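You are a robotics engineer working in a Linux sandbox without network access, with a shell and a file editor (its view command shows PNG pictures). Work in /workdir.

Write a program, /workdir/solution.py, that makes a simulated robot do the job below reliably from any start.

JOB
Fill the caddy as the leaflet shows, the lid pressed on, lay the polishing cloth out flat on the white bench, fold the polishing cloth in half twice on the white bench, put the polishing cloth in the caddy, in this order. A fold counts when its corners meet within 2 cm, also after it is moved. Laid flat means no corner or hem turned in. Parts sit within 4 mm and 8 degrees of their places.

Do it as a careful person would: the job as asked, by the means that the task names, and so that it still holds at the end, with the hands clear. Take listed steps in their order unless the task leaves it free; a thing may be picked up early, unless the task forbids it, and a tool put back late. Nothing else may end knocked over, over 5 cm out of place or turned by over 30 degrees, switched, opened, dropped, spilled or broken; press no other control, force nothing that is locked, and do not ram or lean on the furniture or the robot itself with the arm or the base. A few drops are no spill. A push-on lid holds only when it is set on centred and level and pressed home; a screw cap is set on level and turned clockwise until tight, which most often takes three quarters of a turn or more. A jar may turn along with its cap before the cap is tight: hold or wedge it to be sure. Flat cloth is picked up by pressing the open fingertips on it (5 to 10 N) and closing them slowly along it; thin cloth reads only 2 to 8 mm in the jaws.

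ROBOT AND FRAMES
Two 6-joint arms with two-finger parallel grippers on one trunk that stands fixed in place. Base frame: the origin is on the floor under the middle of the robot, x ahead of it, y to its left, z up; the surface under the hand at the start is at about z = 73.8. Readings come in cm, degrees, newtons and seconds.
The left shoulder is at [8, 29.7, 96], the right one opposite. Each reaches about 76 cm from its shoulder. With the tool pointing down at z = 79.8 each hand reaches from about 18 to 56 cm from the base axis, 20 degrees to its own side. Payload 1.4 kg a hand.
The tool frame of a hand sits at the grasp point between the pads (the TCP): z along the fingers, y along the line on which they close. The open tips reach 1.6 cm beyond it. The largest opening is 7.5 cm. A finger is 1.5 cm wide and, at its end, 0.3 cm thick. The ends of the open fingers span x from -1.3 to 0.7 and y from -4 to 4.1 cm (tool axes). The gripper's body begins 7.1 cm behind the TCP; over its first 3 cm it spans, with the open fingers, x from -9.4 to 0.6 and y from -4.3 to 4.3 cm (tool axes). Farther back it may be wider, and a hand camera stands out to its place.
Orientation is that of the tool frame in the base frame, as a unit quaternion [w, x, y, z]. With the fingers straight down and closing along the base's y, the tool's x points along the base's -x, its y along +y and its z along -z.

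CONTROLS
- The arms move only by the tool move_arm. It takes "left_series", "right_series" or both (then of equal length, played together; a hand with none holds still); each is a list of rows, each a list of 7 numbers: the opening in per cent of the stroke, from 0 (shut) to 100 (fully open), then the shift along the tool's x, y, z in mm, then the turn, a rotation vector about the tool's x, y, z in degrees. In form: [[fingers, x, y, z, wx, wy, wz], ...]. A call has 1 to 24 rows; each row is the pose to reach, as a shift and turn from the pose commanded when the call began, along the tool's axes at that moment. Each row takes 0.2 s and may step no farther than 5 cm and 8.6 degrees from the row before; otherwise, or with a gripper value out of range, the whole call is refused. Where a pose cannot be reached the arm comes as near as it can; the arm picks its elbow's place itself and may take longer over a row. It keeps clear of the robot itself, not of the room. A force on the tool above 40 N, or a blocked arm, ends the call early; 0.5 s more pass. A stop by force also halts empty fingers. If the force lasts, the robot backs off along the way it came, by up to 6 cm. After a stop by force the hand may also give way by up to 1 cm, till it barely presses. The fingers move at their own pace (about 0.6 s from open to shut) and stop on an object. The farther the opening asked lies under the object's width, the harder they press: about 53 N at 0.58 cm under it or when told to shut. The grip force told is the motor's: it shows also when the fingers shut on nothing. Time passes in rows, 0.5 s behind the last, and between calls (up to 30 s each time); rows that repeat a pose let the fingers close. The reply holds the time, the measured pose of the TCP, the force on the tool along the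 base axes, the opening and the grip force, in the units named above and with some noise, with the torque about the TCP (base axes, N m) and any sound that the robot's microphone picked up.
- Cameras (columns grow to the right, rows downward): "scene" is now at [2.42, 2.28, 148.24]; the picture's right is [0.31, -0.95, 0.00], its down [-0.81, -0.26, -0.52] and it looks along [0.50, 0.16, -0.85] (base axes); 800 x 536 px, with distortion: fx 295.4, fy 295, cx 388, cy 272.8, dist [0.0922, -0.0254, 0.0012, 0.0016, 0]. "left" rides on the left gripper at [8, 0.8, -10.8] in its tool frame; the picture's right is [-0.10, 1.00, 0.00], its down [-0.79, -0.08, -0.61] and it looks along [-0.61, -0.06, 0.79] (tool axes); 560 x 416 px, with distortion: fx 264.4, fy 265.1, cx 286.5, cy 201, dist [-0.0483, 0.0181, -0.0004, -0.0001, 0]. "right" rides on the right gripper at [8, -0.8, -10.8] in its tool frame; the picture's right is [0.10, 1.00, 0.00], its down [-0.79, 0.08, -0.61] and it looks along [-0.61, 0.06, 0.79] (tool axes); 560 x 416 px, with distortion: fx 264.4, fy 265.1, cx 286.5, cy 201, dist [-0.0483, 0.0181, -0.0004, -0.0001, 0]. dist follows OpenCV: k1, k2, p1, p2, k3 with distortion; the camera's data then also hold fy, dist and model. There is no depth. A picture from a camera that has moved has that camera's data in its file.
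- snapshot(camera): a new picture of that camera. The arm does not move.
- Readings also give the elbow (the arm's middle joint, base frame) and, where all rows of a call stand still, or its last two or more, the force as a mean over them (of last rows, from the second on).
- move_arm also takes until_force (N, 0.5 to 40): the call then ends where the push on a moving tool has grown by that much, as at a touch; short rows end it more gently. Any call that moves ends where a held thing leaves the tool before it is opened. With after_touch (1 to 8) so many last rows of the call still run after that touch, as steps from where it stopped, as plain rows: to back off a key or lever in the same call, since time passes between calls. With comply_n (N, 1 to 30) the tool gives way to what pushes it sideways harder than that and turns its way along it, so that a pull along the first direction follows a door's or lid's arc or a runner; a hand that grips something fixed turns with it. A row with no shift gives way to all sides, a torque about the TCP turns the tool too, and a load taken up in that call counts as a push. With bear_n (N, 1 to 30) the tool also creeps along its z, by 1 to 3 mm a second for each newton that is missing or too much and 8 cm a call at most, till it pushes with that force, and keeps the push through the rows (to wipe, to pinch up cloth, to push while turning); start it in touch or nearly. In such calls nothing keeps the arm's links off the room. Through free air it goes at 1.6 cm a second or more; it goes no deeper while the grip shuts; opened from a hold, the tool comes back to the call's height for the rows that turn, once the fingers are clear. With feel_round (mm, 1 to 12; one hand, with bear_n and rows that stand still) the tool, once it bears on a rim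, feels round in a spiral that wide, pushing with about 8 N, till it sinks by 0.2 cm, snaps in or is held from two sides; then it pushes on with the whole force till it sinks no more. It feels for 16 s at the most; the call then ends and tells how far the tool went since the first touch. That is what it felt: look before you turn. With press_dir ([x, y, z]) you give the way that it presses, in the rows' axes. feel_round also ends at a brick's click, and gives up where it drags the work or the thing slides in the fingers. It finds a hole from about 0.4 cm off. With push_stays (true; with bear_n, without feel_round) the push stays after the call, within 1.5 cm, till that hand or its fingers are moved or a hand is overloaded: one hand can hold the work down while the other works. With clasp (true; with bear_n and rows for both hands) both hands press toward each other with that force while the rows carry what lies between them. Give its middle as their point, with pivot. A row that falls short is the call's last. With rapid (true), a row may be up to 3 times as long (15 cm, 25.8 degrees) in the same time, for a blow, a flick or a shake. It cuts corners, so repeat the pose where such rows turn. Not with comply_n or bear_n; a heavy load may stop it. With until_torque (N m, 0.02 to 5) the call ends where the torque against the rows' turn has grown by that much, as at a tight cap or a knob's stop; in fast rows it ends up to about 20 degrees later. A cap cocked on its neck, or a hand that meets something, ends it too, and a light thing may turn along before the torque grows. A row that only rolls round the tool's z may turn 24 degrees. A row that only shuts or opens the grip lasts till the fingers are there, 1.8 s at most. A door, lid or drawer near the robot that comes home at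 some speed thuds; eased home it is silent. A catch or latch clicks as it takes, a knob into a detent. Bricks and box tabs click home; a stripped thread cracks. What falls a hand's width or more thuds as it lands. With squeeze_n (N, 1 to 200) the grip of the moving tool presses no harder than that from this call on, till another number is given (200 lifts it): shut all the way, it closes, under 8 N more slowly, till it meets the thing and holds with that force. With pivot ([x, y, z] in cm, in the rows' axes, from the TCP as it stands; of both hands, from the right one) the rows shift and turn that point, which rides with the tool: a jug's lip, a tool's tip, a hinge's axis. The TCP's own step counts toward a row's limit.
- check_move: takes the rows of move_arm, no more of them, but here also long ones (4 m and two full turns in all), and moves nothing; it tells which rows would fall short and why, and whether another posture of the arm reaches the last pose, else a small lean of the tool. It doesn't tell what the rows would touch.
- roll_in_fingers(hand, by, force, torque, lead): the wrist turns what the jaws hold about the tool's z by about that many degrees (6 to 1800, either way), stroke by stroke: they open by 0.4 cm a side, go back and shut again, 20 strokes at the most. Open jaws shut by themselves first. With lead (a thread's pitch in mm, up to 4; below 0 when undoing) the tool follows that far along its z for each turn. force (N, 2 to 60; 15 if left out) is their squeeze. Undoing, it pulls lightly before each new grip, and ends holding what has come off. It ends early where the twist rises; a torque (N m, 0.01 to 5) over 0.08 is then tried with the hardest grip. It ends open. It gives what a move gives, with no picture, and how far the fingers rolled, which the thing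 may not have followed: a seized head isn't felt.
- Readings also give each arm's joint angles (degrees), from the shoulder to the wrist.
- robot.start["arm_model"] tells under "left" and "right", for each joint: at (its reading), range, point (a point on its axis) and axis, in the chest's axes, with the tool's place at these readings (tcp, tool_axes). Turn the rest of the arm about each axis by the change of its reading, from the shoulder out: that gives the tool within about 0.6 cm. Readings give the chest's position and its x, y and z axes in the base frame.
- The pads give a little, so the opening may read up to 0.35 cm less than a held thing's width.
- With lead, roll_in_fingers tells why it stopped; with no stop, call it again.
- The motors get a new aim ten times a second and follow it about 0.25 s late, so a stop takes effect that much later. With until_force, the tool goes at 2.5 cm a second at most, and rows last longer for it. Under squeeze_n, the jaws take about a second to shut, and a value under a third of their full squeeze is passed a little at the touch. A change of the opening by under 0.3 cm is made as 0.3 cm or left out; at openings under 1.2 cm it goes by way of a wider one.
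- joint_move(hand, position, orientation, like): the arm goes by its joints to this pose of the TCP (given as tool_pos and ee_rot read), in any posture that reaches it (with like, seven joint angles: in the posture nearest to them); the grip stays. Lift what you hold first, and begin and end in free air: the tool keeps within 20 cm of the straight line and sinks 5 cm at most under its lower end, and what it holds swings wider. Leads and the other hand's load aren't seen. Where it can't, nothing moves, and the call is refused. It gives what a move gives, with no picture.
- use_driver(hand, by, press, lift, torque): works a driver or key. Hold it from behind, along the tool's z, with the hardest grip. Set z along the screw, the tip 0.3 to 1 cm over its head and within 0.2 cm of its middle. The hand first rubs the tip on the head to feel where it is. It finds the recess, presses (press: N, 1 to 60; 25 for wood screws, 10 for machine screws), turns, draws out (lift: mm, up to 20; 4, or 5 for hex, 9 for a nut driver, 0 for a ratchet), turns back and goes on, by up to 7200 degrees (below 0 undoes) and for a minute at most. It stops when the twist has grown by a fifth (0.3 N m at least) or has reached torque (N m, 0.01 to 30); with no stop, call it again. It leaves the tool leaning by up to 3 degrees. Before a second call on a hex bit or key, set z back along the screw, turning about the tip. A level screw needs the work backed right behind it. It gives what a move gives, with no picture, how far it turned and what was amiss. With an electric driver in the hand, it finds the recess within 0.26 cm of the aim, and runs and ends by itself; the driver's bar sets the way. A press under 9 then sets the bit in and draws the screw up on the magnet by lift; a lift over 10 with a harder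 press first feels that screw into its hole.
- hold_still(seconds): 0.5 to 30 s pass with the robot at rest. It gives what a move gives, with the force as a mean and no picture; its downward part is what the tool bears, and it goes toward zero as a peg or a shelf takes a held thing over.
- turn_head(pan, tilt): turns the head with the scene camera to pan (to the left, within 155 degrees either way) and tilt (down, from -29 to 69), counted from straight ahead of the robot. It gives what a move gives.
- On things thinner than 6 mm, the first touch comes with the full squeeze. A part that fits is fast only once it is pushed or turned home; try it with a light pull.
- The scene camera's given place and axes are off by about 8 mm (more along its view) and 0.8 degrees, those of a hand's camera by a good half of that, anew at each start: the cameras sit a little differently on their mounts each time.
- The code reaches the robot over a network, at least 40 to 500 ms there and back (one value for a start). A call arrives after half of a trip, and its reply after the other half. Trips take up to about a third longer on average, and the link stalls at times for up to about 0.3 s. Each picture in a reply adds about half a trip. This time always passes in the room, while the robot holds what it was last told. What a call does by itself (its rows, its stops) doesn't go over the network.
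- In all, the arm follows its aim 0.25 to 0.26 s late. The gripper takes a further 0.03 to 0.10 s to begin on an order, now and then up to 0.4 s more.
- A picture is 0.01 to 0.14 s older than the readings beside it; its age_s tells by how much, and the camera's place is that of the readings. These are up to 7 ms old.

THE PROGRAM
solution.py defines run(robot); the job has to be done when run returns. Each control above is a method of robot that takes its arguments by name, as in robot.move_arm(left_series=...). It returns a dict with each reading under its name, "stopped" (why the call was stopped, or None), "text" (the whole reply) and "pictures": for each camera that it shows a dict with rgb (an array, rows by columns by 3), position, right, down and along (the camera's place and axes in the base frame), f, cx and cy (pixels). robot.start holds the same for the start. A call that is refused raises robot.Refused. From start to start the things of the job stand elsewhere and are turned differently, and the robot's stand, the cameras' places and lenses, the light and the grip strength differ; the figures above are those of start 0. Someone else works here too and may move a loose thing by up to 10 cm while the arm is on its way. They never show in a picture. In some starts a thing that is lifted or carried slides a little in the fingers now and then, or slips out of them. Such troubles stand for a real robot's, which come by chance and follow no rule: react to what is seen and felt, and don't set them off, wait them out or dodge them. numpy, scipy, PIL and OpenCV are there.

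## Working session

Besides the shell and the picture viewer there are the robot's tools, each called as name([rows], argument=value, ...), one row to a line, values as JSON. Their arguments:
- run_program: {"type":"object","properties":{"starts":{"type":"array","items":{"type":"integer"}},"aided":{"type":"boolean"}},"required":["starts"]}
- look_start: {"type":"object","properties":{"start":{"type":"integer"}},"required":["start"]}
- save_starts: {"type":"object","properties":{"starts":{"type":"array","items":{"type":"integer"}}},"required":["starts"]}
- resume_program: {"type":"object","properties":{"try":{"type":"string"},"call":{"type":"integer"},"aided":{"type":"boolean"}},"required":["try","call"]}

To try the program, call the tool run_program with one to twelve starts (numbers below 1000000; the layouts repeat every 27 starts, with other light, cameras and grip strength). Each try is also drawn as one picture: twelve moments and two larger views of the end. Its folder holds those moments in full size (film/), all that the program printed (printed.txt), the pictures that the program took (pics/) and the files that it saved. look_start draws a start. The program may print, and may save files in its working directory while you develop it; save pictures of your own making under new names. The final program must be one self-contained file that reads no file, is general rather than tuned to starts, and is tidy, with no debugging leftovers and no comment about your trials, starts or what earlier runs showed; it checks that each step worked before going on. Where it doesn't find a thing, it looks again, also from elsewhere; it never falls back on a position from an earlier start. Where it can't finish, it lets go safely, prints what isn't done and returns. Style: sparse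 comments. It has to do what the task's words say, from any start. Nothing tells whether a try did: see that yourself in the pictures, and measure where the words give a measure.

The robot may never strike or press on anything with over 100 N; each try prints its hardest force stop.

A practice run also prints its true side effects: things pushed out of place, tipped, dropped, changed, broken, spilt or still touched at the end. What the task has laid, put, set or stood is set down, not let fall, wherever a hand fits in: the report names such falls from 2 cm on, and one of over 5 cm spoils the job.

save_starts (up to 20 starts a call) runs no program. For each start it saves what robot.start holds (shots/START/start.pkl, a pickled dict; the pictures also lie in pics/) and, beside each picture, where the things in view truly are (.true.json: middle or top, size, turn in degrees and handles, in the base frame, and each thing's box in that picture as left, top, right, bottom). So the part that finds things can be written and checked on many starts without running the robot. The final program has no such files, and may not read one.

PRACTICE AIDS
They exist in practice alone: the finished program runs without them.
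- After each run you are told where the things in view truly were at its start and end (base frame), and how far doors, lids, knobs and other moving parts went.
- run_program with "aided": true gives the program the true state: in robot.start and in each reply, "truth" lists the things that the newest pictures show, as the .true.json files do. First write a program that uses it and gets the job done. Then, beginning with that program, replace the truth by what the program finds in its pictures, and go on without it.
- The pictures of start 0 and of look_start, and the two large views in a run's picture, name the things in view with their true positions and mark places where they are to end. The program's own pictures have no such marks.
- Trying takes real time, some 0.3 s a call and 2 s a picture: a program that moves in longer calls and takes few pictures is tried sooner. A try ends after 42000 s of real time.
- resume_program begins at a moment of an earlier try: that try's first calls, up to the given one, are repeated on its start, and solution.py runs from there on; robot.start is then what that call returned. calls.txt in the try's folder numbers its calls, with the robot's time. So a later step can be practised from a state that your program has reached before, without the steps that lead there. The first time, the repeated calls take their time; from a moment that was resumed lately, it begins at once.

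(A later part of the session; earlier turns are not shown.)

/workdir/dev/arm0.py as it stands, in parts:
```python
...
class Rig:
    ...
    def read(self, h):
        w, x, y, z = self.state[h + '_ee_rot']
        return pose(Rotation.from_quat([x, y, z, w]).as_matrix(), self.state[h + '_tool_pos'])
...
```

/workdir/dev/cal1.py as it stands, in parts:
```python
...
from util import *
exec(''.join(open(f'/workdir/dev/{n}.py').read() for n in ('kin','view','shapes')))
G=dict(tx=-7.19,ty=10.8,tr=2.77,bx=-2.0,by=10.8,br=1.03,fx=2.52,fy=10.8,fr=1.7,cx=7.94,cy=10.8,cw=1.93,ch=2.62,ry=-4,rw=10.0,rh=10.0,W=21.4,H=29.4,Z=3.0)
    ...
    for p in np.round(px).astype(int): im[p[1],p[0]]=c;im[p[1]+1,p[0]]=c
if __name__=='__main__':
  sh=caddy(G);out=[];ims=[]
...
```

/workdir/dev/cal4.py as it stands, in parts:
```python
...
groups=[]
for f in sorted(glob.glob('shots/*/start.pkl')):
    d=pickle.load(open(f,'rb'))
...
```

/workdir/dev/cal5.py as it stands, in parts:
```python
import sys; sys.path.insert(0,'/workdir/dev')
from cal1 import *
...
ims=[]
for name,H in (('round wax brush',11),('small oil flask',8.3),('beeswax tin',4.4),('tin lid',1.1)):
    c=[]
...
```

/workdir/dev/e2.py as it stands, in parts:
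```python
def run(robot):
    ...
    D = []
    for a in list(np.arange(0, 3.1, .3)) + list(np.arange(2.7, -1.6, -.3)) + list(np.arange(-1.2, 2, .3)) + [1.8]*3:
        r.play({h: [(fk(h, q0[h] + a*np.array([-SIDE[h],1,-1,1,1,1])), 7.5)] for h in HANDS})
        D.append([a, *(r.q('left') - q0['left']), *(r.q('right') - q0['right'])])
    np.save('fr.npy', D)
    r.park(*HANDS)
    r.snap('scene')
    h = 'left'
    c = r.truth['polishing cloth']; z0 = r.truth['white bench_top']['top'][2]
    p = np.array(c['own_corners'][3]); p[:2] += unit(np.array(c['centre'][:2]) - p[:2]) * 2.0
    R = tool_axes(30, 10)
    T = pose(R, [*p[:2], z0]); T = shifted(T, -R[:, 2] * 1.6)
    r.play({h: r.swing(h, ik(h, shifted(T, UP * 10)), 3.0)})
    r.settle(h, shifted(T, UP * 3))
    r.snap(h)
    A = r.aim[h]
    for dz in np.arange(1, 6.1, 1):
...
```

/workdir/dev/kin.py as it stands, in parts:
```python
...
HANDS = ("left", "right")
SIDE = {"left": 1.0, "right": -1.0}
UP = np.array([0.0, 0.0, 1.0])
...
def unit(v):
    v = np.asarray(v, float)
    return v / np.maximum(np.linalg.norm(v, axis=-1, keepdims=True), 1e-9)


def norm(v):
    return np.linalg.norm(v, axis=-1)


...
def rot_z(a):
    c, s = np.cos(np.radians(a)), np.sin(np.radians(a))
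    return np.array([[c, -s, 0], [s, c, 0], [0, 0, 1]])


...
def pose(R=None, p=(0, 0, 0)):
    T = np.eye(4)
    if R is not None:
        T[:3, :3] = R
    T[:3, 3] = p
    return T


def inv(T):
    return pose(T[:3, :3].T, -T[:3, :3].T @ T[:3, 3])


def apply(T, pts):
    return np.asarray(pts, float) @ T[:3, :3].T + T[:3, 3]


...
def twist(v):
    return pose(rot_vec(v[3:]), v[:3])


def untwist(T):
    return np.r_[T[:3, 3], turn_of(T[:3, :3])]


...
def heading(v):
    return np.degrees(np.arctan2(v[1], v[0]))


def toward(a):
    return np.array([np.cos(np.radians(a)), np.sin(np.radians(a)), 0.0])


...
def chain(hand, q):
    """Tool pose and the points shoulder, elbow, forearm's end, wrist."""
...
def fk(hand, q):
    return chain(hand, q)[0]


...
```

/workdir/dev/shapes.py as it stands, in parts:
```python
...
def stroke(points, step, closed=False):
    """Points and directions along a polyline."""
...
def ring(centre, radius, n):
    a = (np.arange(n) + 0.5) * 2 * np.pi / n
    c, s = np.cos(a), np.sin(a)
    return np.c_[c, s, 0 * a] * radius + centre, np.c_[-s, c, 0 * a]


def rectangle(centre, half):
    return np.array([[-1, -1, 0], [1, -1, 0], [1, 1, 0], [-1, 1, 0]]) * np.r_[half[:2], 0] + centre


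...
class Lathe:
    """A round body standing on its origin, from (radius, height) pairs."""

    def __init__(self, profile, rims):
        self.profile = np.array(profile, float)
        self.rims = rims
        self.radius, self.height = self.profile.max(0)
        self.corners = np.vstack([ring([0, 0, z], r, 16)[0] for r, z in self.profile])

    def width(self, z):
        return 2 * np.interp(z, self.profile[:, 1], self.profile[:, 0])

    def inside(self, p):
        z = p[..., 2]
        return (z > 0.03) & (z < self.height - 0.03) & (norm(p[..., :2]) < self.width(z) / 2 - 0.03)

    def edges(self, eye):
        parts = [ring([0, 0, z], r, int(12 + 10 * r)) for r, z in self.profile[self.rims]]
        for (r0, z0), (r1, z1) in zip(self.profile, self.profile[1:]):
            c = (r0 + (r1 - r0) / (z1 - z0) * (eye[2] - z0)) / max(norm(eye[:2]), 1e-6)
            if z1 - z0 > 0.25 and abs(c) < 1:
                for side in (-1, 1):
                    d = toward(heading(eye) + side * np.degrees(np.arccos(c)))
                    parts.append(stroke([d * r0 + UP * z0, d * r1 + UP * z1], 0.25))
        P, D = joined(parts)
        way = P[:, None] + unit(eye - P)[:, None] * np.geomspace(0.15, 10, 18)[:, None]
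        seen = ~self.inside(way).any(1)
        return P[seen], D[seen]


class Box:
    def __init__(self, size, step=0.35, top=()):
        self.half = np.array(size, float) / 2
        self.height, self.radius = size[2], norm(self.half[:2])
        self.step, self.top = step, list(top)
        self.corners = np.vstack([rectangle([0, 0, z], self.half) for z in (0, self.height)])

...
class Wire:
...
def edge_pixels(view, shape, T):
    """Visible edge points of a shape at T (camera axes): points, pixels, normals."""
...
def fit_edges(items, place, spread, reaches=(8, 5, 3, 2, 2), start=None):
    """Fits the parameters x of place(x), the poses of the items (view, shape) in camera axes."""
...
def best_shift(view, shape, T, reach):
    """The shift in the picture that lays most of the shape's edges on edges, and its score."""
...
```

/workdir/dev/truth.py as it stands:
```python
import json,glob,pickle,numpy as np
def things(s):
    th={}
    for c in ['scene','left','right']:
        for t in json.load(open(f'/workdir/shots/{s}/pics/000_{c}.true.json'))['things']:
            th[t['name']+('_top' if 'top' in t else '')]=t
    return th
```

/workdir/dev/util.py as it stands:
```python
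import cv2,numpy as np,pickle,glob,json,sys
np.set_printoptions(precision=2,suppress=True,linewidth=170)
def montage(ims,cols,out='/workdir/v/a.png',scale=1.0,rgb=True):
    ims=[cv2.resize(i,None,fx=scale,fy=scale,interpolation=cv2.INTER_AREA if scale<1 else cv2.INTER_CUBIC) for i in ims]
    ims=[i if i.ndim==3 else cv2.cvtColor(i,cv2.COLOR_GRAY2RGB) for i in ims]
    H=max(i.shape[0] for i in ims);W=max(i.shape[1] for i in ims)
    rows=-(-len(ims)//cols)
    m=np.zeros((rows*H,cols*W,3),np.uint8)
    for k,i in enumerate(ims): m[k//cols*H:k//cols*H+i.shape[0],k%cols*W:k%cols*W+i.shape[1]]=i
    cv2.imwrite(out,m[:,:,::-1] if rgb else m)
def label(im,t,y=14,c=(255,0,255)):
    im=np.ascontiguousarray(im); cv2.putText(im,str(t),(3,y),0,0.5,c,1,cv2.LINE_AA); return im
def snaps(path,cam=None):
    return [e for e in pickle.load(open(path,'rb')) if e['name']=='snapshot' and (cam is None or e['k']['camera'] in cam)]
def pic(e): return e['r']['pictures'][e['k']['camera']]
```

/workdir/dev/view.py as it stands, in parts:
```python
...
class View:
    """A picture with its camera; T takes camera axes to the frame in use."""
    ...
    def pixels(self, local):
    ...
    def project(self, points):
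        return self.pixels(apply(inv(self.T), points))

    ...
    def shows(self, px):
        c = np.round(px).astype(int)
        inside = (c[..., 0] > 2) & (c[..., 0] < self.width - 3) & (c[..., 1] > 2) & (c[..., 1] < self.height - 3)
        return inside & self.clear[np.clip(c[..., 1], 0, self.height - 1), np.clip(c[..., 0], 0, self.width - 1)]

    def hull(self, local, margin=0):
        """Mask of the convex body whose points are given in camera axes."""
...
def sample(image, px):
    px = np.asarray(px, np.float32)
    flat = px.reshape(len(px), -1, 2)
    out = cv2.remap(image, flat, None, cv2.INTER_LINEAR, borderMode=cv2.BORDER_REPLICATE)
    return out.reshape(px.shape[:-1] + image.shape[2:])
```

```bash
cd /workdir; python3 - <<'E'
s=open('dev/shapes.py').read()
s=s.replace('''    def __init__(self, profile, rims):
        self.profile = np.array(profile, float)
        self.rims = rims
''','''    def __init__(self, profile, rims, colours):
        self.profile = np.array(profile, float)
        self.rims = rims
        self.colours = colours.split()
''').replace('''    def width(self, z):''','''    def skin(self):
        """Colour, points and normals of each band and of the top."""
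        out = []
        for (r0, z0), (r1, z1), colour in zip(self.profile, self.profile[1:], self.colours):
            round_ = ring([0, 0, 0], 1, 10)[0]
            P = np.vstack([round_ * (r0 + t * (r1 - r0)) + UP * (z0 + t * (z1 - z0)) for t in (0.3, 0.7)])
            out.append((colour, P, np.tile(unit(round_ * (z1 - z0) + UP * (r0 - r1)), (2, 1))))
        top = np.vstack([ring(UP * self.height, self.profile[-1, 0] * t, 8)[0] for t in (0.35, 0.78)])
        return [b for b in out + [(self.colours[-1], top, np.tile(UP, (16, 1)))] if b[0] != "-"]

    def width(self, z):''').replace('''    def __init__(self, size, step=0.35, top=()):
''','''    def __init__(self, size, colour=None, step=0.35, top=()):
        self.colour = colour
''').replace('''    def edges(self, eye):
        middle = UP * self.half[2]
''','''    def skin(self):
        grid = np.array([[a, b, s] for a in (-0.75, 0, 0.75) for b in (-0.75, 0, 0.75) for s in (-1, 1)])
        P = np.vstack([np.roll(grid, k, 1) for k in range(3)])
        return [(self.colour, P * self.half + UP * self.half[2], np.trunc(P))]

    def distance(self, p):
        d = np.abs(p - UP * self.half[2]) - self.half
        return norm(np.maximum(d, 0)) + np.minimum(d.max(-1), 0)

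    def edges(self, eye):
        middle = UP * self.half[2]
''').replace('''    def inside(self, p):
        z = p[..., 2]
        return (z > 0.03) & (z < self.height - 0.03) & (norm(p[..., :2]) < self.width(z) / 2 - 0.03)
''','''    def distance(self, p):
        out = norm(p[..., :2]) - self.width(p[..., 2]) / 2
        over = np.abs(p[..., 2] - self.height / 2) - self.height / 2
        return np.hypot(np.maximum(out, 0), np.maximum(over, 0)) + np.minimum(np.maximum(out, over), 0)
''').replace("seen = ~self.inside(way).any(1)","seen = self.distance(way).min(1) > -0.03")
s+='''

def locate(view, shape, place, count):
    """Edge fit of parameters that have unit spread, searching widely where that spread is large."""
    x0, ones = np.zeros(count), np.ones(count)
    P, px, _ = edge_pixels(view, shape, place(x0))
    if len(P) < 10:
        return None
    J = np.stack([(view.pixels(apply(place(0.01 * e), P)) - px) / 0.01 for e in np.eye(count)], -1)
    drift = J.mean(0)
    doubt = np.sqrt((J ** 2).sum() / len(P) / 2)
    starts = [x0]
    if doubt > 1.5:
        undo = np.linalg.pinv(drift)
        rest = (J - drift).reshape(-1, count) @ (np.eye(count) - undo @ drift)
        _, size, ways = np.linalg.svd(rest / np.sqrt(2 * len(P)), full_matrices=False)
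        steps = [np.linspace(-2.2, 2.2, 2 * n + 1) if n else [0.0] for n in np.minimum(size[:2] * 0.7, 3).astype(int)]
        trials = []
        for x in (a * ways[0] + b * ways[1] for a in steps[0] for b in steps[1]):
            shift, score = best_shift(view, shape, place(x), int(min(3 * doubt + 2, 45)))
            x = x + undo @ shift
            trials.append((score - 0.004 * x @ x, x))
        starts = [x for _, x in sorted(trials, key=lambda t: -t[0])[:2]] + starts * int(doubt < 5)
    reaches = (7, 5, 3, 2, 2) if doubt > 3 else (4, 3, 2, 2)
    fits = [fit_edges([(view, shape)], lambda y: [place(y)], ones, reaches, x) for x in starts]
    return max(fits, key=lambda f: f.support[0] - 0.004 * f.x @ f.x)
'''
open('dev/shapes.py','w').write(s)
E
cat > dev/world.py <<'E'


# ---------------------------------------------------------------- the things of the job

CADDY_TOP, CADDY_FLOOR = 3.0, 0.6
POCKET_ROW = 10.8
POCKET = {"tin": -7.2, "brush": -2.0, "flask": 2.5, "cork": 7.91}
TRAY_MIDDLE, TRAY_HALF = np.array([0.0, -4.0, CADDY_FLOOR]), 10.0
BENCH_HALF = np.array([33.9, 47.25])
LEAFLET_FACE = np.array([[0, -21, 0.2], [14.3, -21, 26.5], [14.3, 21, 26.5], [0, 21, 0.2]])
PARTS = ("tin", "lid", "brush", "flask", "cork")
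SHAPES = {
    "bench": Wire([stroke(rectangle([0, 0, 0], BENCH_HALF), 1.0, True)]),
    "leaflet": Wire([stroke(LEAFLET_FACE, 1.0, True)]),
    "caddy": Box([21.4, 29.4, CADDY_TOP], "wood", 0.8, [
        ring([POCKET["tin"], POCKET_ROW, CADDY_TOP], 2.8, 48),
        ring([POCKET["brush"], POCKET_ROW, CADDY_TOP], 0.99, 28),
        ring([POCKET["flask"], POCKET_ROW, CADDY_TOP], 1.7, 36),
        stroke(rectangle([POCKET["cork"], POCKET_ROW, CADDY_TOP], [1.95, 2.65]), 0.4, True),
        stroke(rectangle([0, TRAY_MIDDLE[1], CADDY_TOP], [TRAY_HALF] * 2), 1.0, True)]),
    "stand": Box([5.0, 5.0, 2.4], "olive", top=[ring([0, 0, 2.4], 1.05, 16)]),
    "tin": Lathe([(2.65, 0), (2.68, 0.45), (2.68, 3.1), (2.65, 4.4)], [1, 2, 3], "- green - yellow"),
    "lid": Lathe([(2.96, 0), (2.96, 1.1)], [0, 1], "green green"),
    "brush": Lathe([(0.85, 0), (0.85, 4.4), (1.02, 5.8), (1.12, 5.85), (1.16, 7.9), (1.5, 10.7), (1.0, 11)],
                   [0, 2], "red red - - bristle - bristle"),
    "flask": Lathe([(1.55, 0), (1.57, 2.5), (1.57, 5.1), (1.55, 5.7), (0.95, 6.9), (1.0, 6.95), (1.0, 8.3)],
                   [0, 1, 2, 6], "brown pale - brown - black black"),
    "cork": Box([3.6, 5.0, 4.8], "wood"),
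}
FINGER_OUTLINE = np.array([[0.77, 1.96, -4.86], [0.7, 0.67, -1.58], [0.64, 0.13, 1.55], [0.0, 0, 1.37],
                           [-0.65, 0, 1.26], [-2.12, 0, -0.54], [-4.02, 0, -3.57]])
FINGER_BODY = np.vstack([FINGER_OUTLINE, [[0.8, 2.25, -5.6], [0.8, 2.3, -7.3], [0.8, 0, -7.3],
                                          [-6.2, 0, -7.0], [-6.2, 2.3, -7.0], [-0.65, 0.3, 1.26]]])
PALM = np.vstack([rectangle([-4.3, 0, z], [5.1, 4.4]) for z in (-6.5, -10.2)])
TRUNK = np.vstack([rectangle([3.5, 0, z], [12.3, 41]) for z in (85, 90)])


def both_fingers(points, gap):
    return [(points + [0, gap / 2, 0]) * [1, s, 1] for s in (1, -1)]


class World:
    """Kalman filter over the cameras' and joints' errors and the places of the things."""

    PLAY = np.array([0.14, 0.14, 0.2, 0.25, 0.2, 0.2])

    def __init__(self, mounts):
        self.mounts = mounts
        self.x, self.P, self.slot = np.zeros(0), np.zeros((0, 0)), {}
        self.rest = {}
        self.seen_from = {hand: np.zeros(6) for hand in HANDS}
        self.reset("head", np.zeros(6), [0.5, 0.5, 0.8, 0.55, 0.55, 0.55])
        for hand in HANDS:
            self.reset((hand, "joints"), np.zeros(6), [0.8, 1.1, 1.2, 2.0, 1.8, 2.4])
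            self.reset((hand, "play"), np.zeros(6), self.PLAY)
            self.reset((hand, "mount"), np.zeros(6), [0.3, 0.3, 0.5, 0.3, 0.3, 0.3])

    def reset(self, key, value, spread):
        if key not in self.slot:
            self.slot[key] = slice(len(self.x), len(self.x) + len(value))
            self.x, self.P = np.pad(self.x, (0, len(value))), np.pad(self.P, (0, len(value)))
        s = self.slot[key]
        self.x[s], self.P[s], self.P[:, s] = value, 0, 0
        self.loosen(key, spread)

    def loosen(self, key, spread):
        s = self.slot[key]
        self.P[s, s] += np.diag(np.square(spread))

    def put(self, name, T, spread=(0.6, 0.6, 5)):
        self.rest[name] = pose(T[:3, :3], UP * (T[2, 3] - self.level))
        self.reset(name, [T[0, 3], T[1, 3], 0], spread)

    def forget(self, name):
        self.rest.pop(name, None)

    @property
    def level(self):
        return self.x[self.slot["bench"]][3]

    def place(self, name, x=None):
        x = self.x if x is None else x
        a = x[self.slot[name]]
        return pose(rot_z(a[2]), [a[0], a[1], x[self.slot["bench"]][3]]) @ self.rest[name]

    def mount(self, hand, x=None):
        return self.mounts[hand] @ twist((self.x if x is None else x)[self.slot[hand, "mount"]])

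    def kinship(self, hand, q):
        return np.exp(-(norm(q - self.seen_from[hand]) / 45) ** 2)

    def joint_error(self, hand, q, x=None):
        x = self.x if x is None else x
        return x[self.slot[hand, "joints"]] + self.kinship(hand, q) * x[self.slot[hand, "play"]]

    def tool(self, hand, q, x=None):
        return fk(hand, q + self.joint_error(hand, q, x))

    def arm_moved(self, hand, q):
        keep = self.kinship(hand, q) * (0.85 if norm(q - self.seen_from[hand]) > 0.3 else 1)
        s = self.slot[hand, "play"]
        self.x[s] *= keep
        self.P[s] *= keep
        self.P[:, s] *= keep
        self.loosen((hand, "play"), self.PLAY * np.sqrt(1 - keep ** 2))
        self.seen_from[hand] = q

    def camera(self, view, x=None):
        x = self.x if x is None else x
        if view.hand is None:
            return view.told @ twist(x[self.slot["head"]])
        return self.tool(view.hand, view.q, x) @ self.mount(view.hand, x)

    def keys_of(self, view):
        return ["head"] if view.hand is None else [(view.hand, k) for k in ("joints", "play", "mount")]

    def slope(self, measure, keys):
        H = np.zeros((len(measure(self.x)), len(self.x)))
        here = measure(self.x)
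        for i in np.concatenate([np.arange(len(self.x))[self.slot[k]] for k in keys]):
            x = self.x.copy()
            x[i] += 0.01
            H[:, i] = (measure(x) - here) / 0.01
        return H

    def learn(self, miss, keys, noise):
        """Corrects the state so that miss(x) comes near zero; refuses what is too unlikely."""
        H = self.slope(miss, keys)
        S = H @ self.P @ H.T + np.diag(np.square(noise))
        r = miss(self.x)
        if r @ np.linalg.solve(S, r) > 20:
            return False
        gain = self.P @ H.T @ np.linalg.inv(S)
        self.x, self.P = self.x - gain @ r, self.P - gain @ S @ gain.T
        return True

    def match(self, view, shape, relative, keys, need, noise, commit=True):
        """Fits the shape, seen at relative(x), and learns from it. Gives the share of edges found."""
        T0 = relative(self.x)
        back = inv(T0)
        H = self.slope(lambda x: untwist(back @ relative(x)), keys)
        L = np.linalg.cholesky(H @ self.P @ H.T + np.diag(np.square(noise)))
        fit = locate(view, shape, lambda y: T0 @ twist(L @ y), 6)
        if fit is None or fit.x @ fit.x > 36:
            return 0.0
        if commit and fit.support[0] >= need:
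            gain = np.linalg.solve(L, H @ self.P).T
            self.x = self.x + gain @ fit.x
            self.P = self.P - gain @ (np.eye(6) - np.linalg.inv(np.eye(6) + fit.information / 3)) @ gain.T
            view.T = self.camera(view)
        return fit.support[0]

    def observe(self, view, name, need=0.5, commit=True):
        far = norm(self.place(name)[:3, 3] - view.T[:3, 3])
        lean = {"bench": 0.1, "caddy": 0.12, "leaflet": 1.5}.get(name, 0.6)
        noise = [0.02 + (0.006 if name == "leaflet" else 0.0012) * far] * 3 + [lean] * 3
        return self.match(view, SHAPES[name], lambda x: inv(self.camera(view, x)) @ self.place(name, x),
                          self.keys_of(view) + ["bench", name], need, noise, commit)

    def observe_fingers(self, view, gap):
        shape = Wire([stroke(P, 0.3) for P in both_fingers(FINGER_OUTLINE, gap)])
        return self.match(view, shape, lambda x: inv(self.mount(view.hand, x)), [(view.hand, "mount")],
                          0.7, [0.04] * 3 + [0.3] * 3)
E
cat > dev/find.py <<'E'


# ---------------------------------------------------------------- finding things

def ramp(v, a, b):
    return np.clip((v - a) / (b - a), 0, 1)


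def plane_grid(T, half, cell):
    a, b = (np.arange(-h, h + 1e-6, cell) for h in half)
    return apply(T, np.stack([*np.meshgrid(a, b, indexing="ij"), np.zeros((len(a), len(b)))], -1))


def find_bench(view, level):
    """The place (x, y, yaw) of a bright rectangle of the bench's size."""
    bright = np.log(view.smooth.min(2) + 10)
    ahead = heading(view.T[:3, 2])
    deep, wide = np.round(BENCH_HALF).astype(int)
    best = (-np.inf, None)
    for yaw in ahead + np.arange(-50, 50, 1.5):
        grid = plane_grid(pose(rot_z(yaw), toward(ahead) * 62 + UP * level), (80, 95), 1.0)
        px = view.project(grid)
        seen = ndimage.binary_erosion(view.shows(px), iterations=2)
        flat = sample(bright, px)
        score = 0
        for axis, (half, other) in enumerate(((deep, wide), (wide, deep))):
            rise = np.clip(np.roll(flat, -2, axis) - np.roll(flat, 2, axis), -0.4, 0.4) * seen
            rise = ndimage.uniform_filter1d(rise, 2 * other, 1 - axis, mode="constant")
            rise = ndimage.uniform_filter1d(rise, 3, axis)
            score = score + np.roll(rise, half, axis) - np.roll(rise, -half, axis)
        score, grid = score[deep:-deep, wide:-wide], grid[deep:-deep, wide:-wide]
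        at = np.unravel_index(np.argmax(score), score.shape)
        if score[at] > best[0]:
            best = (score[at], [*grid[at][:2], yaw])
    return best[1]


def bench_white(view, bench):
    px = view.project(plane_grid(bench @ pose(p=[-10, -8, 0]), (21, 37), 1.5)).reshape(-1, 2)
    px = px[view.shows(px)]
    if len(px) < 30:
        return None
    colours = sample(view.smooth, px)
    least = colours.min(1)
    low, high = np.percentile(least, [55, 90])
    return colours[(least >= low) & (least <= high)].mean(0)


def tints(view):
    r, g, b = cv2.split(np.log((view.smooth + 6) / (view.white + 6).astype(np.float32)))
    return r - g, g - b, np.maximum(r, g)
E
cat > dev/t1.py <<'E'
import sys,time; sys.path.insert(0,'/workdir/dev')
from util import *
from truth import things
exec(''.join(open(f'/workdir/dev/{n}.py').read() for n in ('kin','view','shapes','world','find')))
NAMES={'tin':'beeswax tin','lid':'tin lid','brush':'round wax brush','flask':'small oil flask','cork':'cork block','stand':'brush stand','caddy':'caddy'}
def joints(st,h):
    a=st[h+'_joint angles'];s=SIDE[h]
    return np.array([-s*a[0],a[1],a[3],a[4],s*(a[5]-90),-s*a[6]])
BALL=unit(np.array([[a,b,c] for a in(-1,0,1) for b in(-1,0,1) for c in(-1,0,1) if a or b or c]))
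def mask_robot(v,st):
    B=inv(v.T);m=v.hull(apply(B,TRUNK),3)
    for h in HANDS:
        T,p=chain(h,joints(st,h))
        for a,b,r in ((p[0],p[1],5.5),(p[1]+UP*3,p[2],6),(p[2],p[3],5),(p[3],apply(T,[-4.4,0,-8]),5),(apply(T,[9,0,-12]),apply(T,[0,0,-12]),2.5)):
            m|=v.hull(apply(B,np.vstack([a+BALL*r,b+BALL*r])),3)
        for P in both_fingers(FINGER_BODY,7.5)+[PALM]: m|=v.hull(apply(B@T,P),4)
    v.clear=~m
def draw(v,shape,T,im,c=(255,0,255)):
    _,px,_=edge_pixels(v,shape,T)
    for p in np.round(px).astype(int): im[p[1],p[0]]=c
if __name__=='__main__':
  stats={}
  for f in sorted(glob.glob('shots/*/start.pkl')):
    s=int(f.split('/')[1]);d=pickle.load(open(f,'rb'));th=things(s)
    v=View(d['pictures']['scene']);v.hand=None;mask_robot(v,d)
    w=World({});t=time.time()
    b=find_bench(v,74);w.reset('bench',b+[74],[1.5,1.5,1.5,1]);w.rest['bench']=np.eye(4)
    sup=w.observe(v,'bench');tb=th['white bench_top']
    e=w.x[w.slot['bench']]-[*tb['top'][:2],tb['yaw']+90,tb['top'][2]]
    if sup<.7 or abs(e).max()>2: print(s,'%.2f'%sup,e,'%.1f'%(time.time()-t))
    v.white=bench_white(v,w.place('bench'));F=cv2.merge(tints(v))
    for n,N in NAMES.items():
        if N not in th: continue
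        w.put(n,pose(rot_z(th[N]['yaw']),[*th[N]['centre'][:2],w.level]),(.05,.05,.5))
    for n in ['caddy']+list(NAMES):
        if n not in w.rest: continue
        if n!='caddy' and not v.shows(v.project(apply(w.place(n),SHAPES[n].corners))).all(): continue
        sp=w.observe(v,n);stats.setdefault((n,'sup'),[]).append([[sp]*3])
        T=w.place(n)
        for i,(c,P,Nn) in enumerate(SHAPES[n].skin()):
            P=apply(T,P);px=v.project(P);ok=(((Nn@T[:3,:3].T)*unit(v.T[:3,3]-P)).sum(1)>.3)&v.shows(px)
            if ok.any(): stats.setdefault((n,c),[]).append(sample(F,px[ok]))
    px=v.project(np.array([th['polishing cloth']['centre']])+np.random.randn(20,3)*[1.5,1.5,0]);px=px[v.shows(px)]
    if len(px): stats.setdefault(('cloth',''),[]).append(sample(F,px))
    px=v.project(plane_grid(w.place('bench')@pose(p=[-10,-8,0]),(21,37),5)).reshape(-1,2);stats.setdefault(('bench',''),[]).append(sample(F,px[v.shows(px)]))
  for k,x in sorted(stats.items()): print(k,len(x),*np.percentile(np.vstack(x),[3,15,50,85,97],axis=0).T)
E
python3 dev/t1.py
```

```text
0 0.53 [31.81 36.61 -4.5   0.19] 0.6
10 0.29 [ 50.69  19.21 -11.56  -0.7 ] 0.5
107 0.88 [-2.76 -0.26 -0.32  0.91] 0.6
11 0.79 [ 4.08 24.6   0.13 -1.16] 0.6
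125 0.49 [ -4.43 -32.41  -0.42   0.5 ] 0.5
13 0.33 [ 39.64 -36.87   8.36   0.3 ] 0.6
134 0.82 [-2.08  1.56 -1.19  0.45] 0.6
15 0.35 [39.28 26.17 -3.47 -1.  ] 0.6
16 0.46 [  7.23 -30.48   1.18  -0.9 ] 0.6
17 0.34 [ 28.74 -35.74   6.09   0.5 ] 0.6
18 0.44 [-16.26 -20.83  -2.81  -0.8 ] 0.6
2 0.57 [ 18.92 -49.42   8.65   0.37] 0.6
20 0.75 [-2.06 -1.6  -0.82  1.3 ] 0.6
21 0.69 [-1.17 -1.16 -0.09  0.57] 0.6
22 0.50 [ 3.85 26.82  1.47 -0.8 ] 0.6
23 0.49 [ 33.84 -21.82  -2.68  -0.1 ] 0.6
25 0.51 [29.17 20.47  0.11  0.31] 0.6
26 0.00 [ 1.83 -4.25  7.61 -0.6 ] 0.6
27 0.50 [36.86 37.13 -4.23  0.11] 0.6
28 0.62 [-1.66 24.62 -0.19 -0.52] 0.6
29 0.40 [ 16.91 -46.49   9.27   0.3 ] 0.6
32 0.29 [ 28.25 -42.87   2.6   -0.1 ] 0.6
33 0.59 [ 4.21 26.78  0.25  0.65] 0.6
34 0.67 [  2.33 -22.17   0.38  -0.84] 0.6
37 0.35 [ 45.75  15.47 -14.05   0.9 ] 0.6
38 0.43 [38.02 10.22 -2.12  0.5 ] 0.5
39 0.50 [ 42.86 -29.12   7.54  -0.04] 0.5
4 0.73 [ 0.49 25.56  0.16 -0.19] 0.5
44 0.32 [ 23.4  -36.03   1.48   0.6 ] 0.6
45 0.49 [ 18.57 -43.17   7.64  -0.7 ] 0.5
50 0.37 [ 35.96 -49.99  -1.44   0.3 ] 0.6
52 0.48 [  7.81 -47.84  -3.33  -0.3 ] 0.6
56 0.63 [ 17.57 -49.14   8.89   0.63] 0.6
6 0.42 [ 3.72 32.87  3.64 -0.8 ] 0.6
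7 0.38 [ 42.3  -26.81   0.23  -1.  ] 0.6
71 0.85 [-2.05  0.15 -0.06  1.07] 0.6
72 0.72 [  0.28 -13.31   0.36   0.87] 0.5
77 0.76 [-2.16 -1.59 -1.36 -1.38] 0.6
79 0.48 [  7.23 -46.73  -3.72  -0.3 ] 0.6
8 0.74 [ 32.32 -40.99   1.     0.93] 0.5
9 0.33 [46.96 14.96 -8.98  0.4 ] 0.5
98 0.71 [ 43.9  -40.21   5.49  -0.82] 0.5
99 0.79 [-3.58  0.59  0.34  0.32] 0.5
('bench', '') 56 [-0.07 -0.02  0.    0.09  0.2 ] [-0.05 -0.01  0.    0.15  0.32] [-1.   -0.54 -0.08  0.04  0.11]
('brush', 'bristle') 94 [-0.02  0.01  0.04  0.06  0.11] [0.01 0.08 0.11 0.14 0.17] [-0.58 -0.34  0.06  0.16  0.73]
('brush', 'red') 94 [0.07 0.23 0.39 0.58 0.67] [0.02 0.04 0.08 0.13 0.16] [-0.83 -0.7  -0.54 -0.39  0.19]
('brush', 'sup') 47 [0.58 0.86 0.93 0.96 0.98] [0.58 0.86 0.93 0.96 0.98] [0.58 0.86 0.93 0.96 0.98]
('caddy', 'sup') 112 [0.64 0.82 0.92 0.98 1.  ] [0.64 0.82 0.92 0.98 1.  ] [0.64 0.82 0.92 0.98 1.  ]
('caddy', 'wood') 108 [0.03 0.07 0.15 0.22 0.24] [0.06 0.13 0.23 0.28 0.32] [-1.12 -0.92 -0.64 -0.31  0.09]
('cloth', '') 40 [0.1  0.14 0.17 0.19 0.24] [0.39 0.69 0.91 1.03 1.12] [-0.73 -0.38  0.    0.13  0.61]
('cork', 'sup') 42 [0.65 0.87 0.93 0.96 0.99] [0.65 0.87 0.93 0.96 0.99] [0.65 0.87 0.93 0.96 0.99]
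('cork', 'wood') 42 [0.06 0.12 0.18 0.21 0.23] [0.08 0.19 0.28 0.33 0.37] [-0.78 -0.53 -0.18  0.05  0.26]
('flask', 'black') 86 [-0.03 -0.01  0.01  0.08  0.22] [-0.1  -0.07 -0.03  0.03  0.12] [-1.52 -1.3  -1.   -0.68 -0.29]
('flask', 'brown') 86 [0.05 0.1  0.24 0.4  0.47] [0.04 0.07 0.15 0.28 0.37] [-1.07 -0.91 -0.78 -0.61 -0.16]
('flask', 'pale') 42 [-0.06 -0.03 -0.    0.02  0.04] [-0.05 -0.01  0.03  0.07  0.09] [-0.4  -0.32 -0.21 -0.05  0.12]
('flask', 'sup') 44 [0.8  0.84 0.94 0.97 0.98] [0.8  0.84 0.94 0.97 0.98] [0.8  0.84 0.94 0.97 0.98]
('lid', 'green') 76 [-0.62 -0.58 -0.48 -0.24 -0.08] [0.02 0.13 0.23 0.27 0.29] [-0.89 -0.64 -0.41 -0.27 -0.01]
('lid', 'sup') 39 [0.44 0.85 0.94 0.97 0.97] [0.44 0.85 0.94 0.97 0.97] [0.44 0.85 0.94 0.97 0.97]
('stand', 'olive') 22 [0.02 0.05 0.13 0.15 0.16] [0.05 0.11 0.21 0.24 0.29] [-1.39 -0.94 -0.52 -0.23  0.05]
('stand', 'sup') 22 [0.62 0.84 0.95 1.   1.  ] [0.62 0.84 0.95 1.   1.  ] [0.62 0.84 0.95 1.   1.  ]
('tin', 'green') 33 [-0.45 -0.37 -0.27 -0.16 -0.04] [0.08 0.15 0.19 0.23 0.26] [-1.05 -0.92 -0.81 -0.66 -0.2 ]
('tin', 'sup') 33 [0.74 0.78 0.86 0.91 0.94] [0.74 0.78 0.86 0.91 0.94] [0.74 0.78 0.86 0.91 0.94]
('tin', 'yellow') 33 [-0.01  0.08  0.14  0.19  0.21] [0.31 0.42 0.56 0.67 0.75] [0.   0.12 0.2  0.31 0.92]
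```

```bash
cd /workdir; python3 - <<'E'
s=open('dev/find.py').read()
s=s.replace('''    best = (-np.inf, None)
    for yaw in ahead + np.arange(-50, 50, 1.5):
''','''    px = view.project(plane_grid(pose(rot_z(ahead), toward(ahead) * 52 + UP * level), (16, 40), 1.0))
    white = np.percentile(sample(bright, px)[view.shows(px)], 75)
    best = (-np.inf, None)
    for yaw in ahead + np.arange(-50, 50, 1.5):
''').replace('''        flat = sample(bright, px)
        score = 0
''','''        flat = np.minimum(sample(bright, px) - white, 0)
        pale = (2 * ramp(flat, -0.65, -0.2) - 1) * seen
        score = 2 * ndimage.uniform_filter(pale, (2 * deep, 2 * wide), mode="constant")
''')
open('dev/find.py','w').write(s)
s=open('dev/t1.py').read()
s=s.replace("if sup<.7 or abs(e).max()>2: print(s,'%.2f'%sup,e,'%.1f'%(time.time()-t))","""if sup<.6 or abs(e).max()>4:
        print(s,'%.2f'%sup,e,'%.1f'%(time.time()-t));im=v.rgb.copy();im[~v.clear,2]=255;draw(v,SHAPES['bench'],inv(v.T)@w.place('bench'),im);ims.append(label(im,s))""").replace("  stats={}","  stats={};ims=[]")
s+="  if ims: montage(ims[:4],2,scale=.7)\n"
open('dev/t1.py','w').write(s)
E
python3 dev/t1.py | grep -v sup
```

```text
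0 0.53 [31.62 36.3  -4.41  0.19] 0.6
10 0.53 [ 29.64 -23.99  -9.07  -0.54] 0.6
107 0.45 [38.24 -1.5  -2.01  0.7 ] 0.6
11 0.79 [ 4.08 24.6   0.13 -1.16] 0.6
125 0.25 [37.1  -8.66 52.08  0.5 ] 0.5
13 0.47 [27.36  0.15  8.36  0.3 ] 0.5
15 0.50 [39.41 -6.36  0.89 -1.08] 0.5
16 0.44 [32.4  26.29 -1.82 -0.9 ] 0.5
17 0.23 [41.62 -5.47 54.09  0.5 ] 0.5
18 0.25 [ 19.31 -11.66  51.19  -0.8 ] 0.5
19 0.61 [ 32.65 -33.43  -3.28   0.52] 0.5
2 0.19 [18.09 -9.97 53.8   0.5 ] 0.6
22 0.58 [ 4.43 25.55  0.34 -1.12] 0.6
23 0.63 [32.    7.15 -2.54 -0.2 ] 0.6
25 0.51 [29.17 20.47  0.11  0.31] 0.6
26 0.26 [ 2.52 -4.97  7.61 -0.6 ] 0.6
27 0.50 [36.86 37.13 -4.23  0.11] 0.6
28 0.37 [ 47.93  15.5  -19.29  -0.3 ] 0.6
29 0.46 [12.04 21.85  0.27  0.3 ] 0.7
3 0.62 [ 4.06 39.36  0.18  0.79] 0.6
30 0.79 [ 2.54 29.35  0.64 -0.45] 0.6
31 0.70 [ 35.39 -37.76   8.51   0.16] 0.6
32 0.38 [11.77 13.63 58.1  -0.1 ] 0.6
33 0.43 [ 37.32 -26.19   4.56   0.3 ] 0.6
34 0.61 [  1.16 -19.56   0.43   0.41] 0.6
36 0.48 [ 39.55 -22.55   7.95   0.  ] 0.6
37 0.49 [ 26.7  -22.29 -11.05   0.9 ] 0.6
38 0.64 [ 29.14 -22.78  -0.62   0.5 ] 0.6
39 0.54 [36.17  4.27  3.87 -0.46] 0.6
4 0.74 [ 0.5  26.01  0.2  -0.17] 0.6
44 0.53 [ -7.28 -26.21  -0.76   1.88] 0.6
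45 0.49 [ 18.57 -43.17   7.64  -0.7 ] 0.6
50 0.27 [24.82  8.04 10.56  0.3 ] 0.6
52 0.60 [32.11 22.13 -2.57 -0.46] 0.6
56 0.61 [ 17.62 -49.02   9.05   0.65] 0.6
6 0.57 [ 34.13 -24.53   3.2   -0.93] 0.6
7 0.55 [35.84  6.55 -0.58 -0.86] 0.6
72 0.25 [20.27  2.17 53.14  0.6 ] 0.6
77 0.46 [32.9   9.86 -6.97 -0.4 ] 0.6
79 0.43 [28.61 23.32 -5.22 -0.3 ] 0.7
8 0.74 [ 32.32 -40.99   1.     0.93] 0.7
9 0.22 [ 19.45  -9.92 -49.48   0.4 ] 0.7
98 0.62 [ 42.98 -39.7    4.09  -0.81] 0.7
99 0.48 [ 36.24  23.9  -10.37   0.  ] 0.6
('bench', '') 56 [-0.08 -0.01  0.    0.08  0.2 ] [-0.06 -0.01  0.01  0.12  0.29] [-0.94 -0.51 -0.08  0.04  0.09]
('brush', 'bristle') 92 [-0.02  0.01  0.04  0.06  0.09] [0.03 0.09 0.12 0.14 0.16] [-0.52 -0.36  0.04  0.11  0.15]
('brush', 'red') 92 [0.15 0.24 0.41 0.58 0.66] [0.03 0.05 0.09 0.13 0.16] [-0.86 -0.72 -0.58 -0.45 -0.32]
('caddy', 'wood') 110 [0.03 0.07 0.16 0.22 0.24] [0.07 0.13 0.24 0.29 0.32] [-1.16 -0.96 -0.7  -0.4  -0.2 ]
('cloth', '') 36 [0.1  0.14 0.17 0.19 0.23] [0.36 0.69 0.93 1.04 1.22] [-1.25 -0.49 -0.08  0.06  0.09]
('cork', 'wood') 41 [0.06 0.12 0.18 0.21 0.22] [0.12 0.2  0.28 0.34 0.37] [-0.79 -0.58 -0.24 -0.01  0.05]
('flask', 'black') 87 [-0.03 -0.01  0.    0.08  0.22] [-0.08 -0.06 -0.02  0.03  0.12] [-1.54 -1.35 -1.03 -0.73 -0.52]
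('flask', 'brown') 86 [0.06 0.1  0.23 0.4  0.46] [0.04 0.08 0.16 0.29 0.37] [-1.09 -0.97 -0.81 -0.67 -0.56]
('flask', 'pale') 42 [-0.06 -0.03 -0.    0.02  0.04] [-0.03 -0.    0.04  0.07  0.09] [-0.39 -0.34 -0.23 -0.12  0.03]
('lid', 'green') 76 [-0.61 -0.58 -0.49 -0.26 -0.11] [0.06 0.14 0.24 0.28 0.3 ] [-1.13 -0.75 -0.42 -0.32 -0.22]
('stand', 'olive') 23 [0.02 0.04 0.12 0.15 0.16] [0.06 0.1  0.21 0.24 0.29] [-1.43 -0.99 -0.56 -0.26 -0.07]
('tin', 'green') 33 [-0.45 -0.36 -0.28 -0.17 -0.09] [0.11 0.16 0.19 0.23 0.26] [-1.06 -0.96 -0.86 -0.72 -0.63]
('tin', 'yellow') 33 [-0.01  0.08  0.14  0.18  0.2 ] [0.33 0.43 0.56 0.68 0.75] [-0.03  0.11  0.16  0.23  0.31]
```

View /workdir/v/a.png

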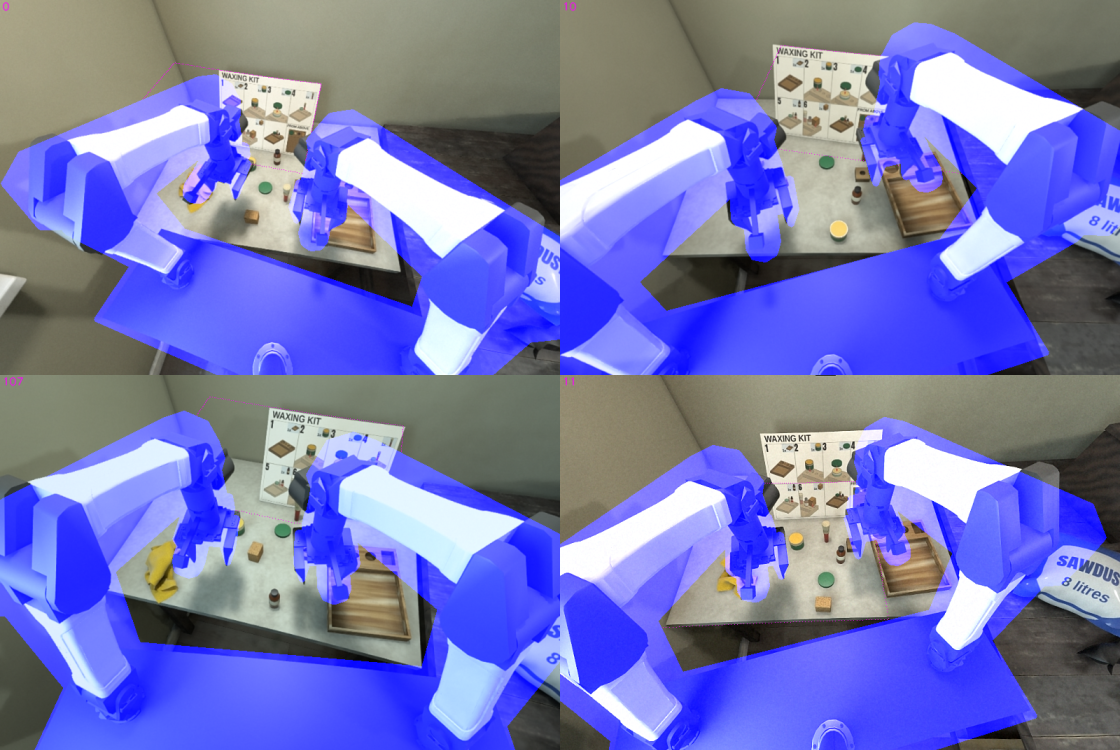

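```bash
cd /workdir; python3 - <<'E'
s=open('dev/find.py').read()
s=s.replace('''        seen = ndimage.binary_erosion(view.shows(px), iterations=2)
''','''        seen = ndimage.binary_erosion(view.shows(px), iterations=2) * (90 / norm(grid - view.T[:3, 3])) ** 2
''').replace("-0.4, 0.4) * seen","-0.9, 0.9) * seen").replace("pale = (2 * ramp(flat, -0.65, -0.2) - 1) * seen","pale = (2 * ramp(flat, -1.0, -0.2) - 1) * seen")
open('dev/find.py','w').write(s)
E
python3 dev/t1.py | grep -v "('"
```

```text
10 0.52 [ 5.94 24.78  1.58 -1.53] 0.7
11 0.79 [ 4.08 24.6   0.13 -1.16] 0.7
13 0.55 [  3.26 -22.91  -1.13  -0.89] 0.7
15 0.69 [-1.45  5.35 -1.22 -0.6 ] 0.7
16 0.60 [  3.72 -18.33  -1.45  -1.37] 0.7
17 0.66 [ -7.99 -43.69  -0.74   1.97] 0.7
18 0.40 [14.67 18.25 -4.31 -0.8 ] 0.7
2 0.32 [16.52 30.92  2.8   0.5 ] 0.6
22 0.50 [ 3.85 26.82  1.47 -0.8 ] 0.6
23 0.31 [  2.52  33.25 -14.68  -0.1 ] 0.6
25 0.65 [  5.16 -25.55  -0.49  -1.13] 0.6
28 0.58 [-1.4  -2.68 -1.23  0.98] 0.6
29 0.46 [12.04 21.85  0.27  0.3 ] 0.7
32 0.73 [-0.35  4.13  2.27 -1.02] 0.6
34 0.67 [  2.33 -22.17   0.38  -0.84] 0.6
37 0.58 [ 6.33 23.3  -0.83 -0.18] 0.6
38 0.63 [ 5.85 26.6  -0.32 -0.77] 0.6
4 0.74 [ 0.5  26.01  0.2  -0.17] 0.6
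45 0.42 [14.89 21.25  0.14 -0.7 ] 0.6
50 0.20 [21.78 -4.69 33.06  0.3 ] 0.6
52 0.71 [  4.81 -23.16  -0.27  -1.52] 0.6
56 0.36 [16.64 30.46  2.92  0.7 ] 0.6
6 0.53 [ 3.27 29.78  0.67 -0.55] 0.7
72 0.72 [ -0.06 -13.46   0.1    0.9 ] 0.6
79 0.65 [  3.7  -21.33  -0.62  -1.85] 0.7
```

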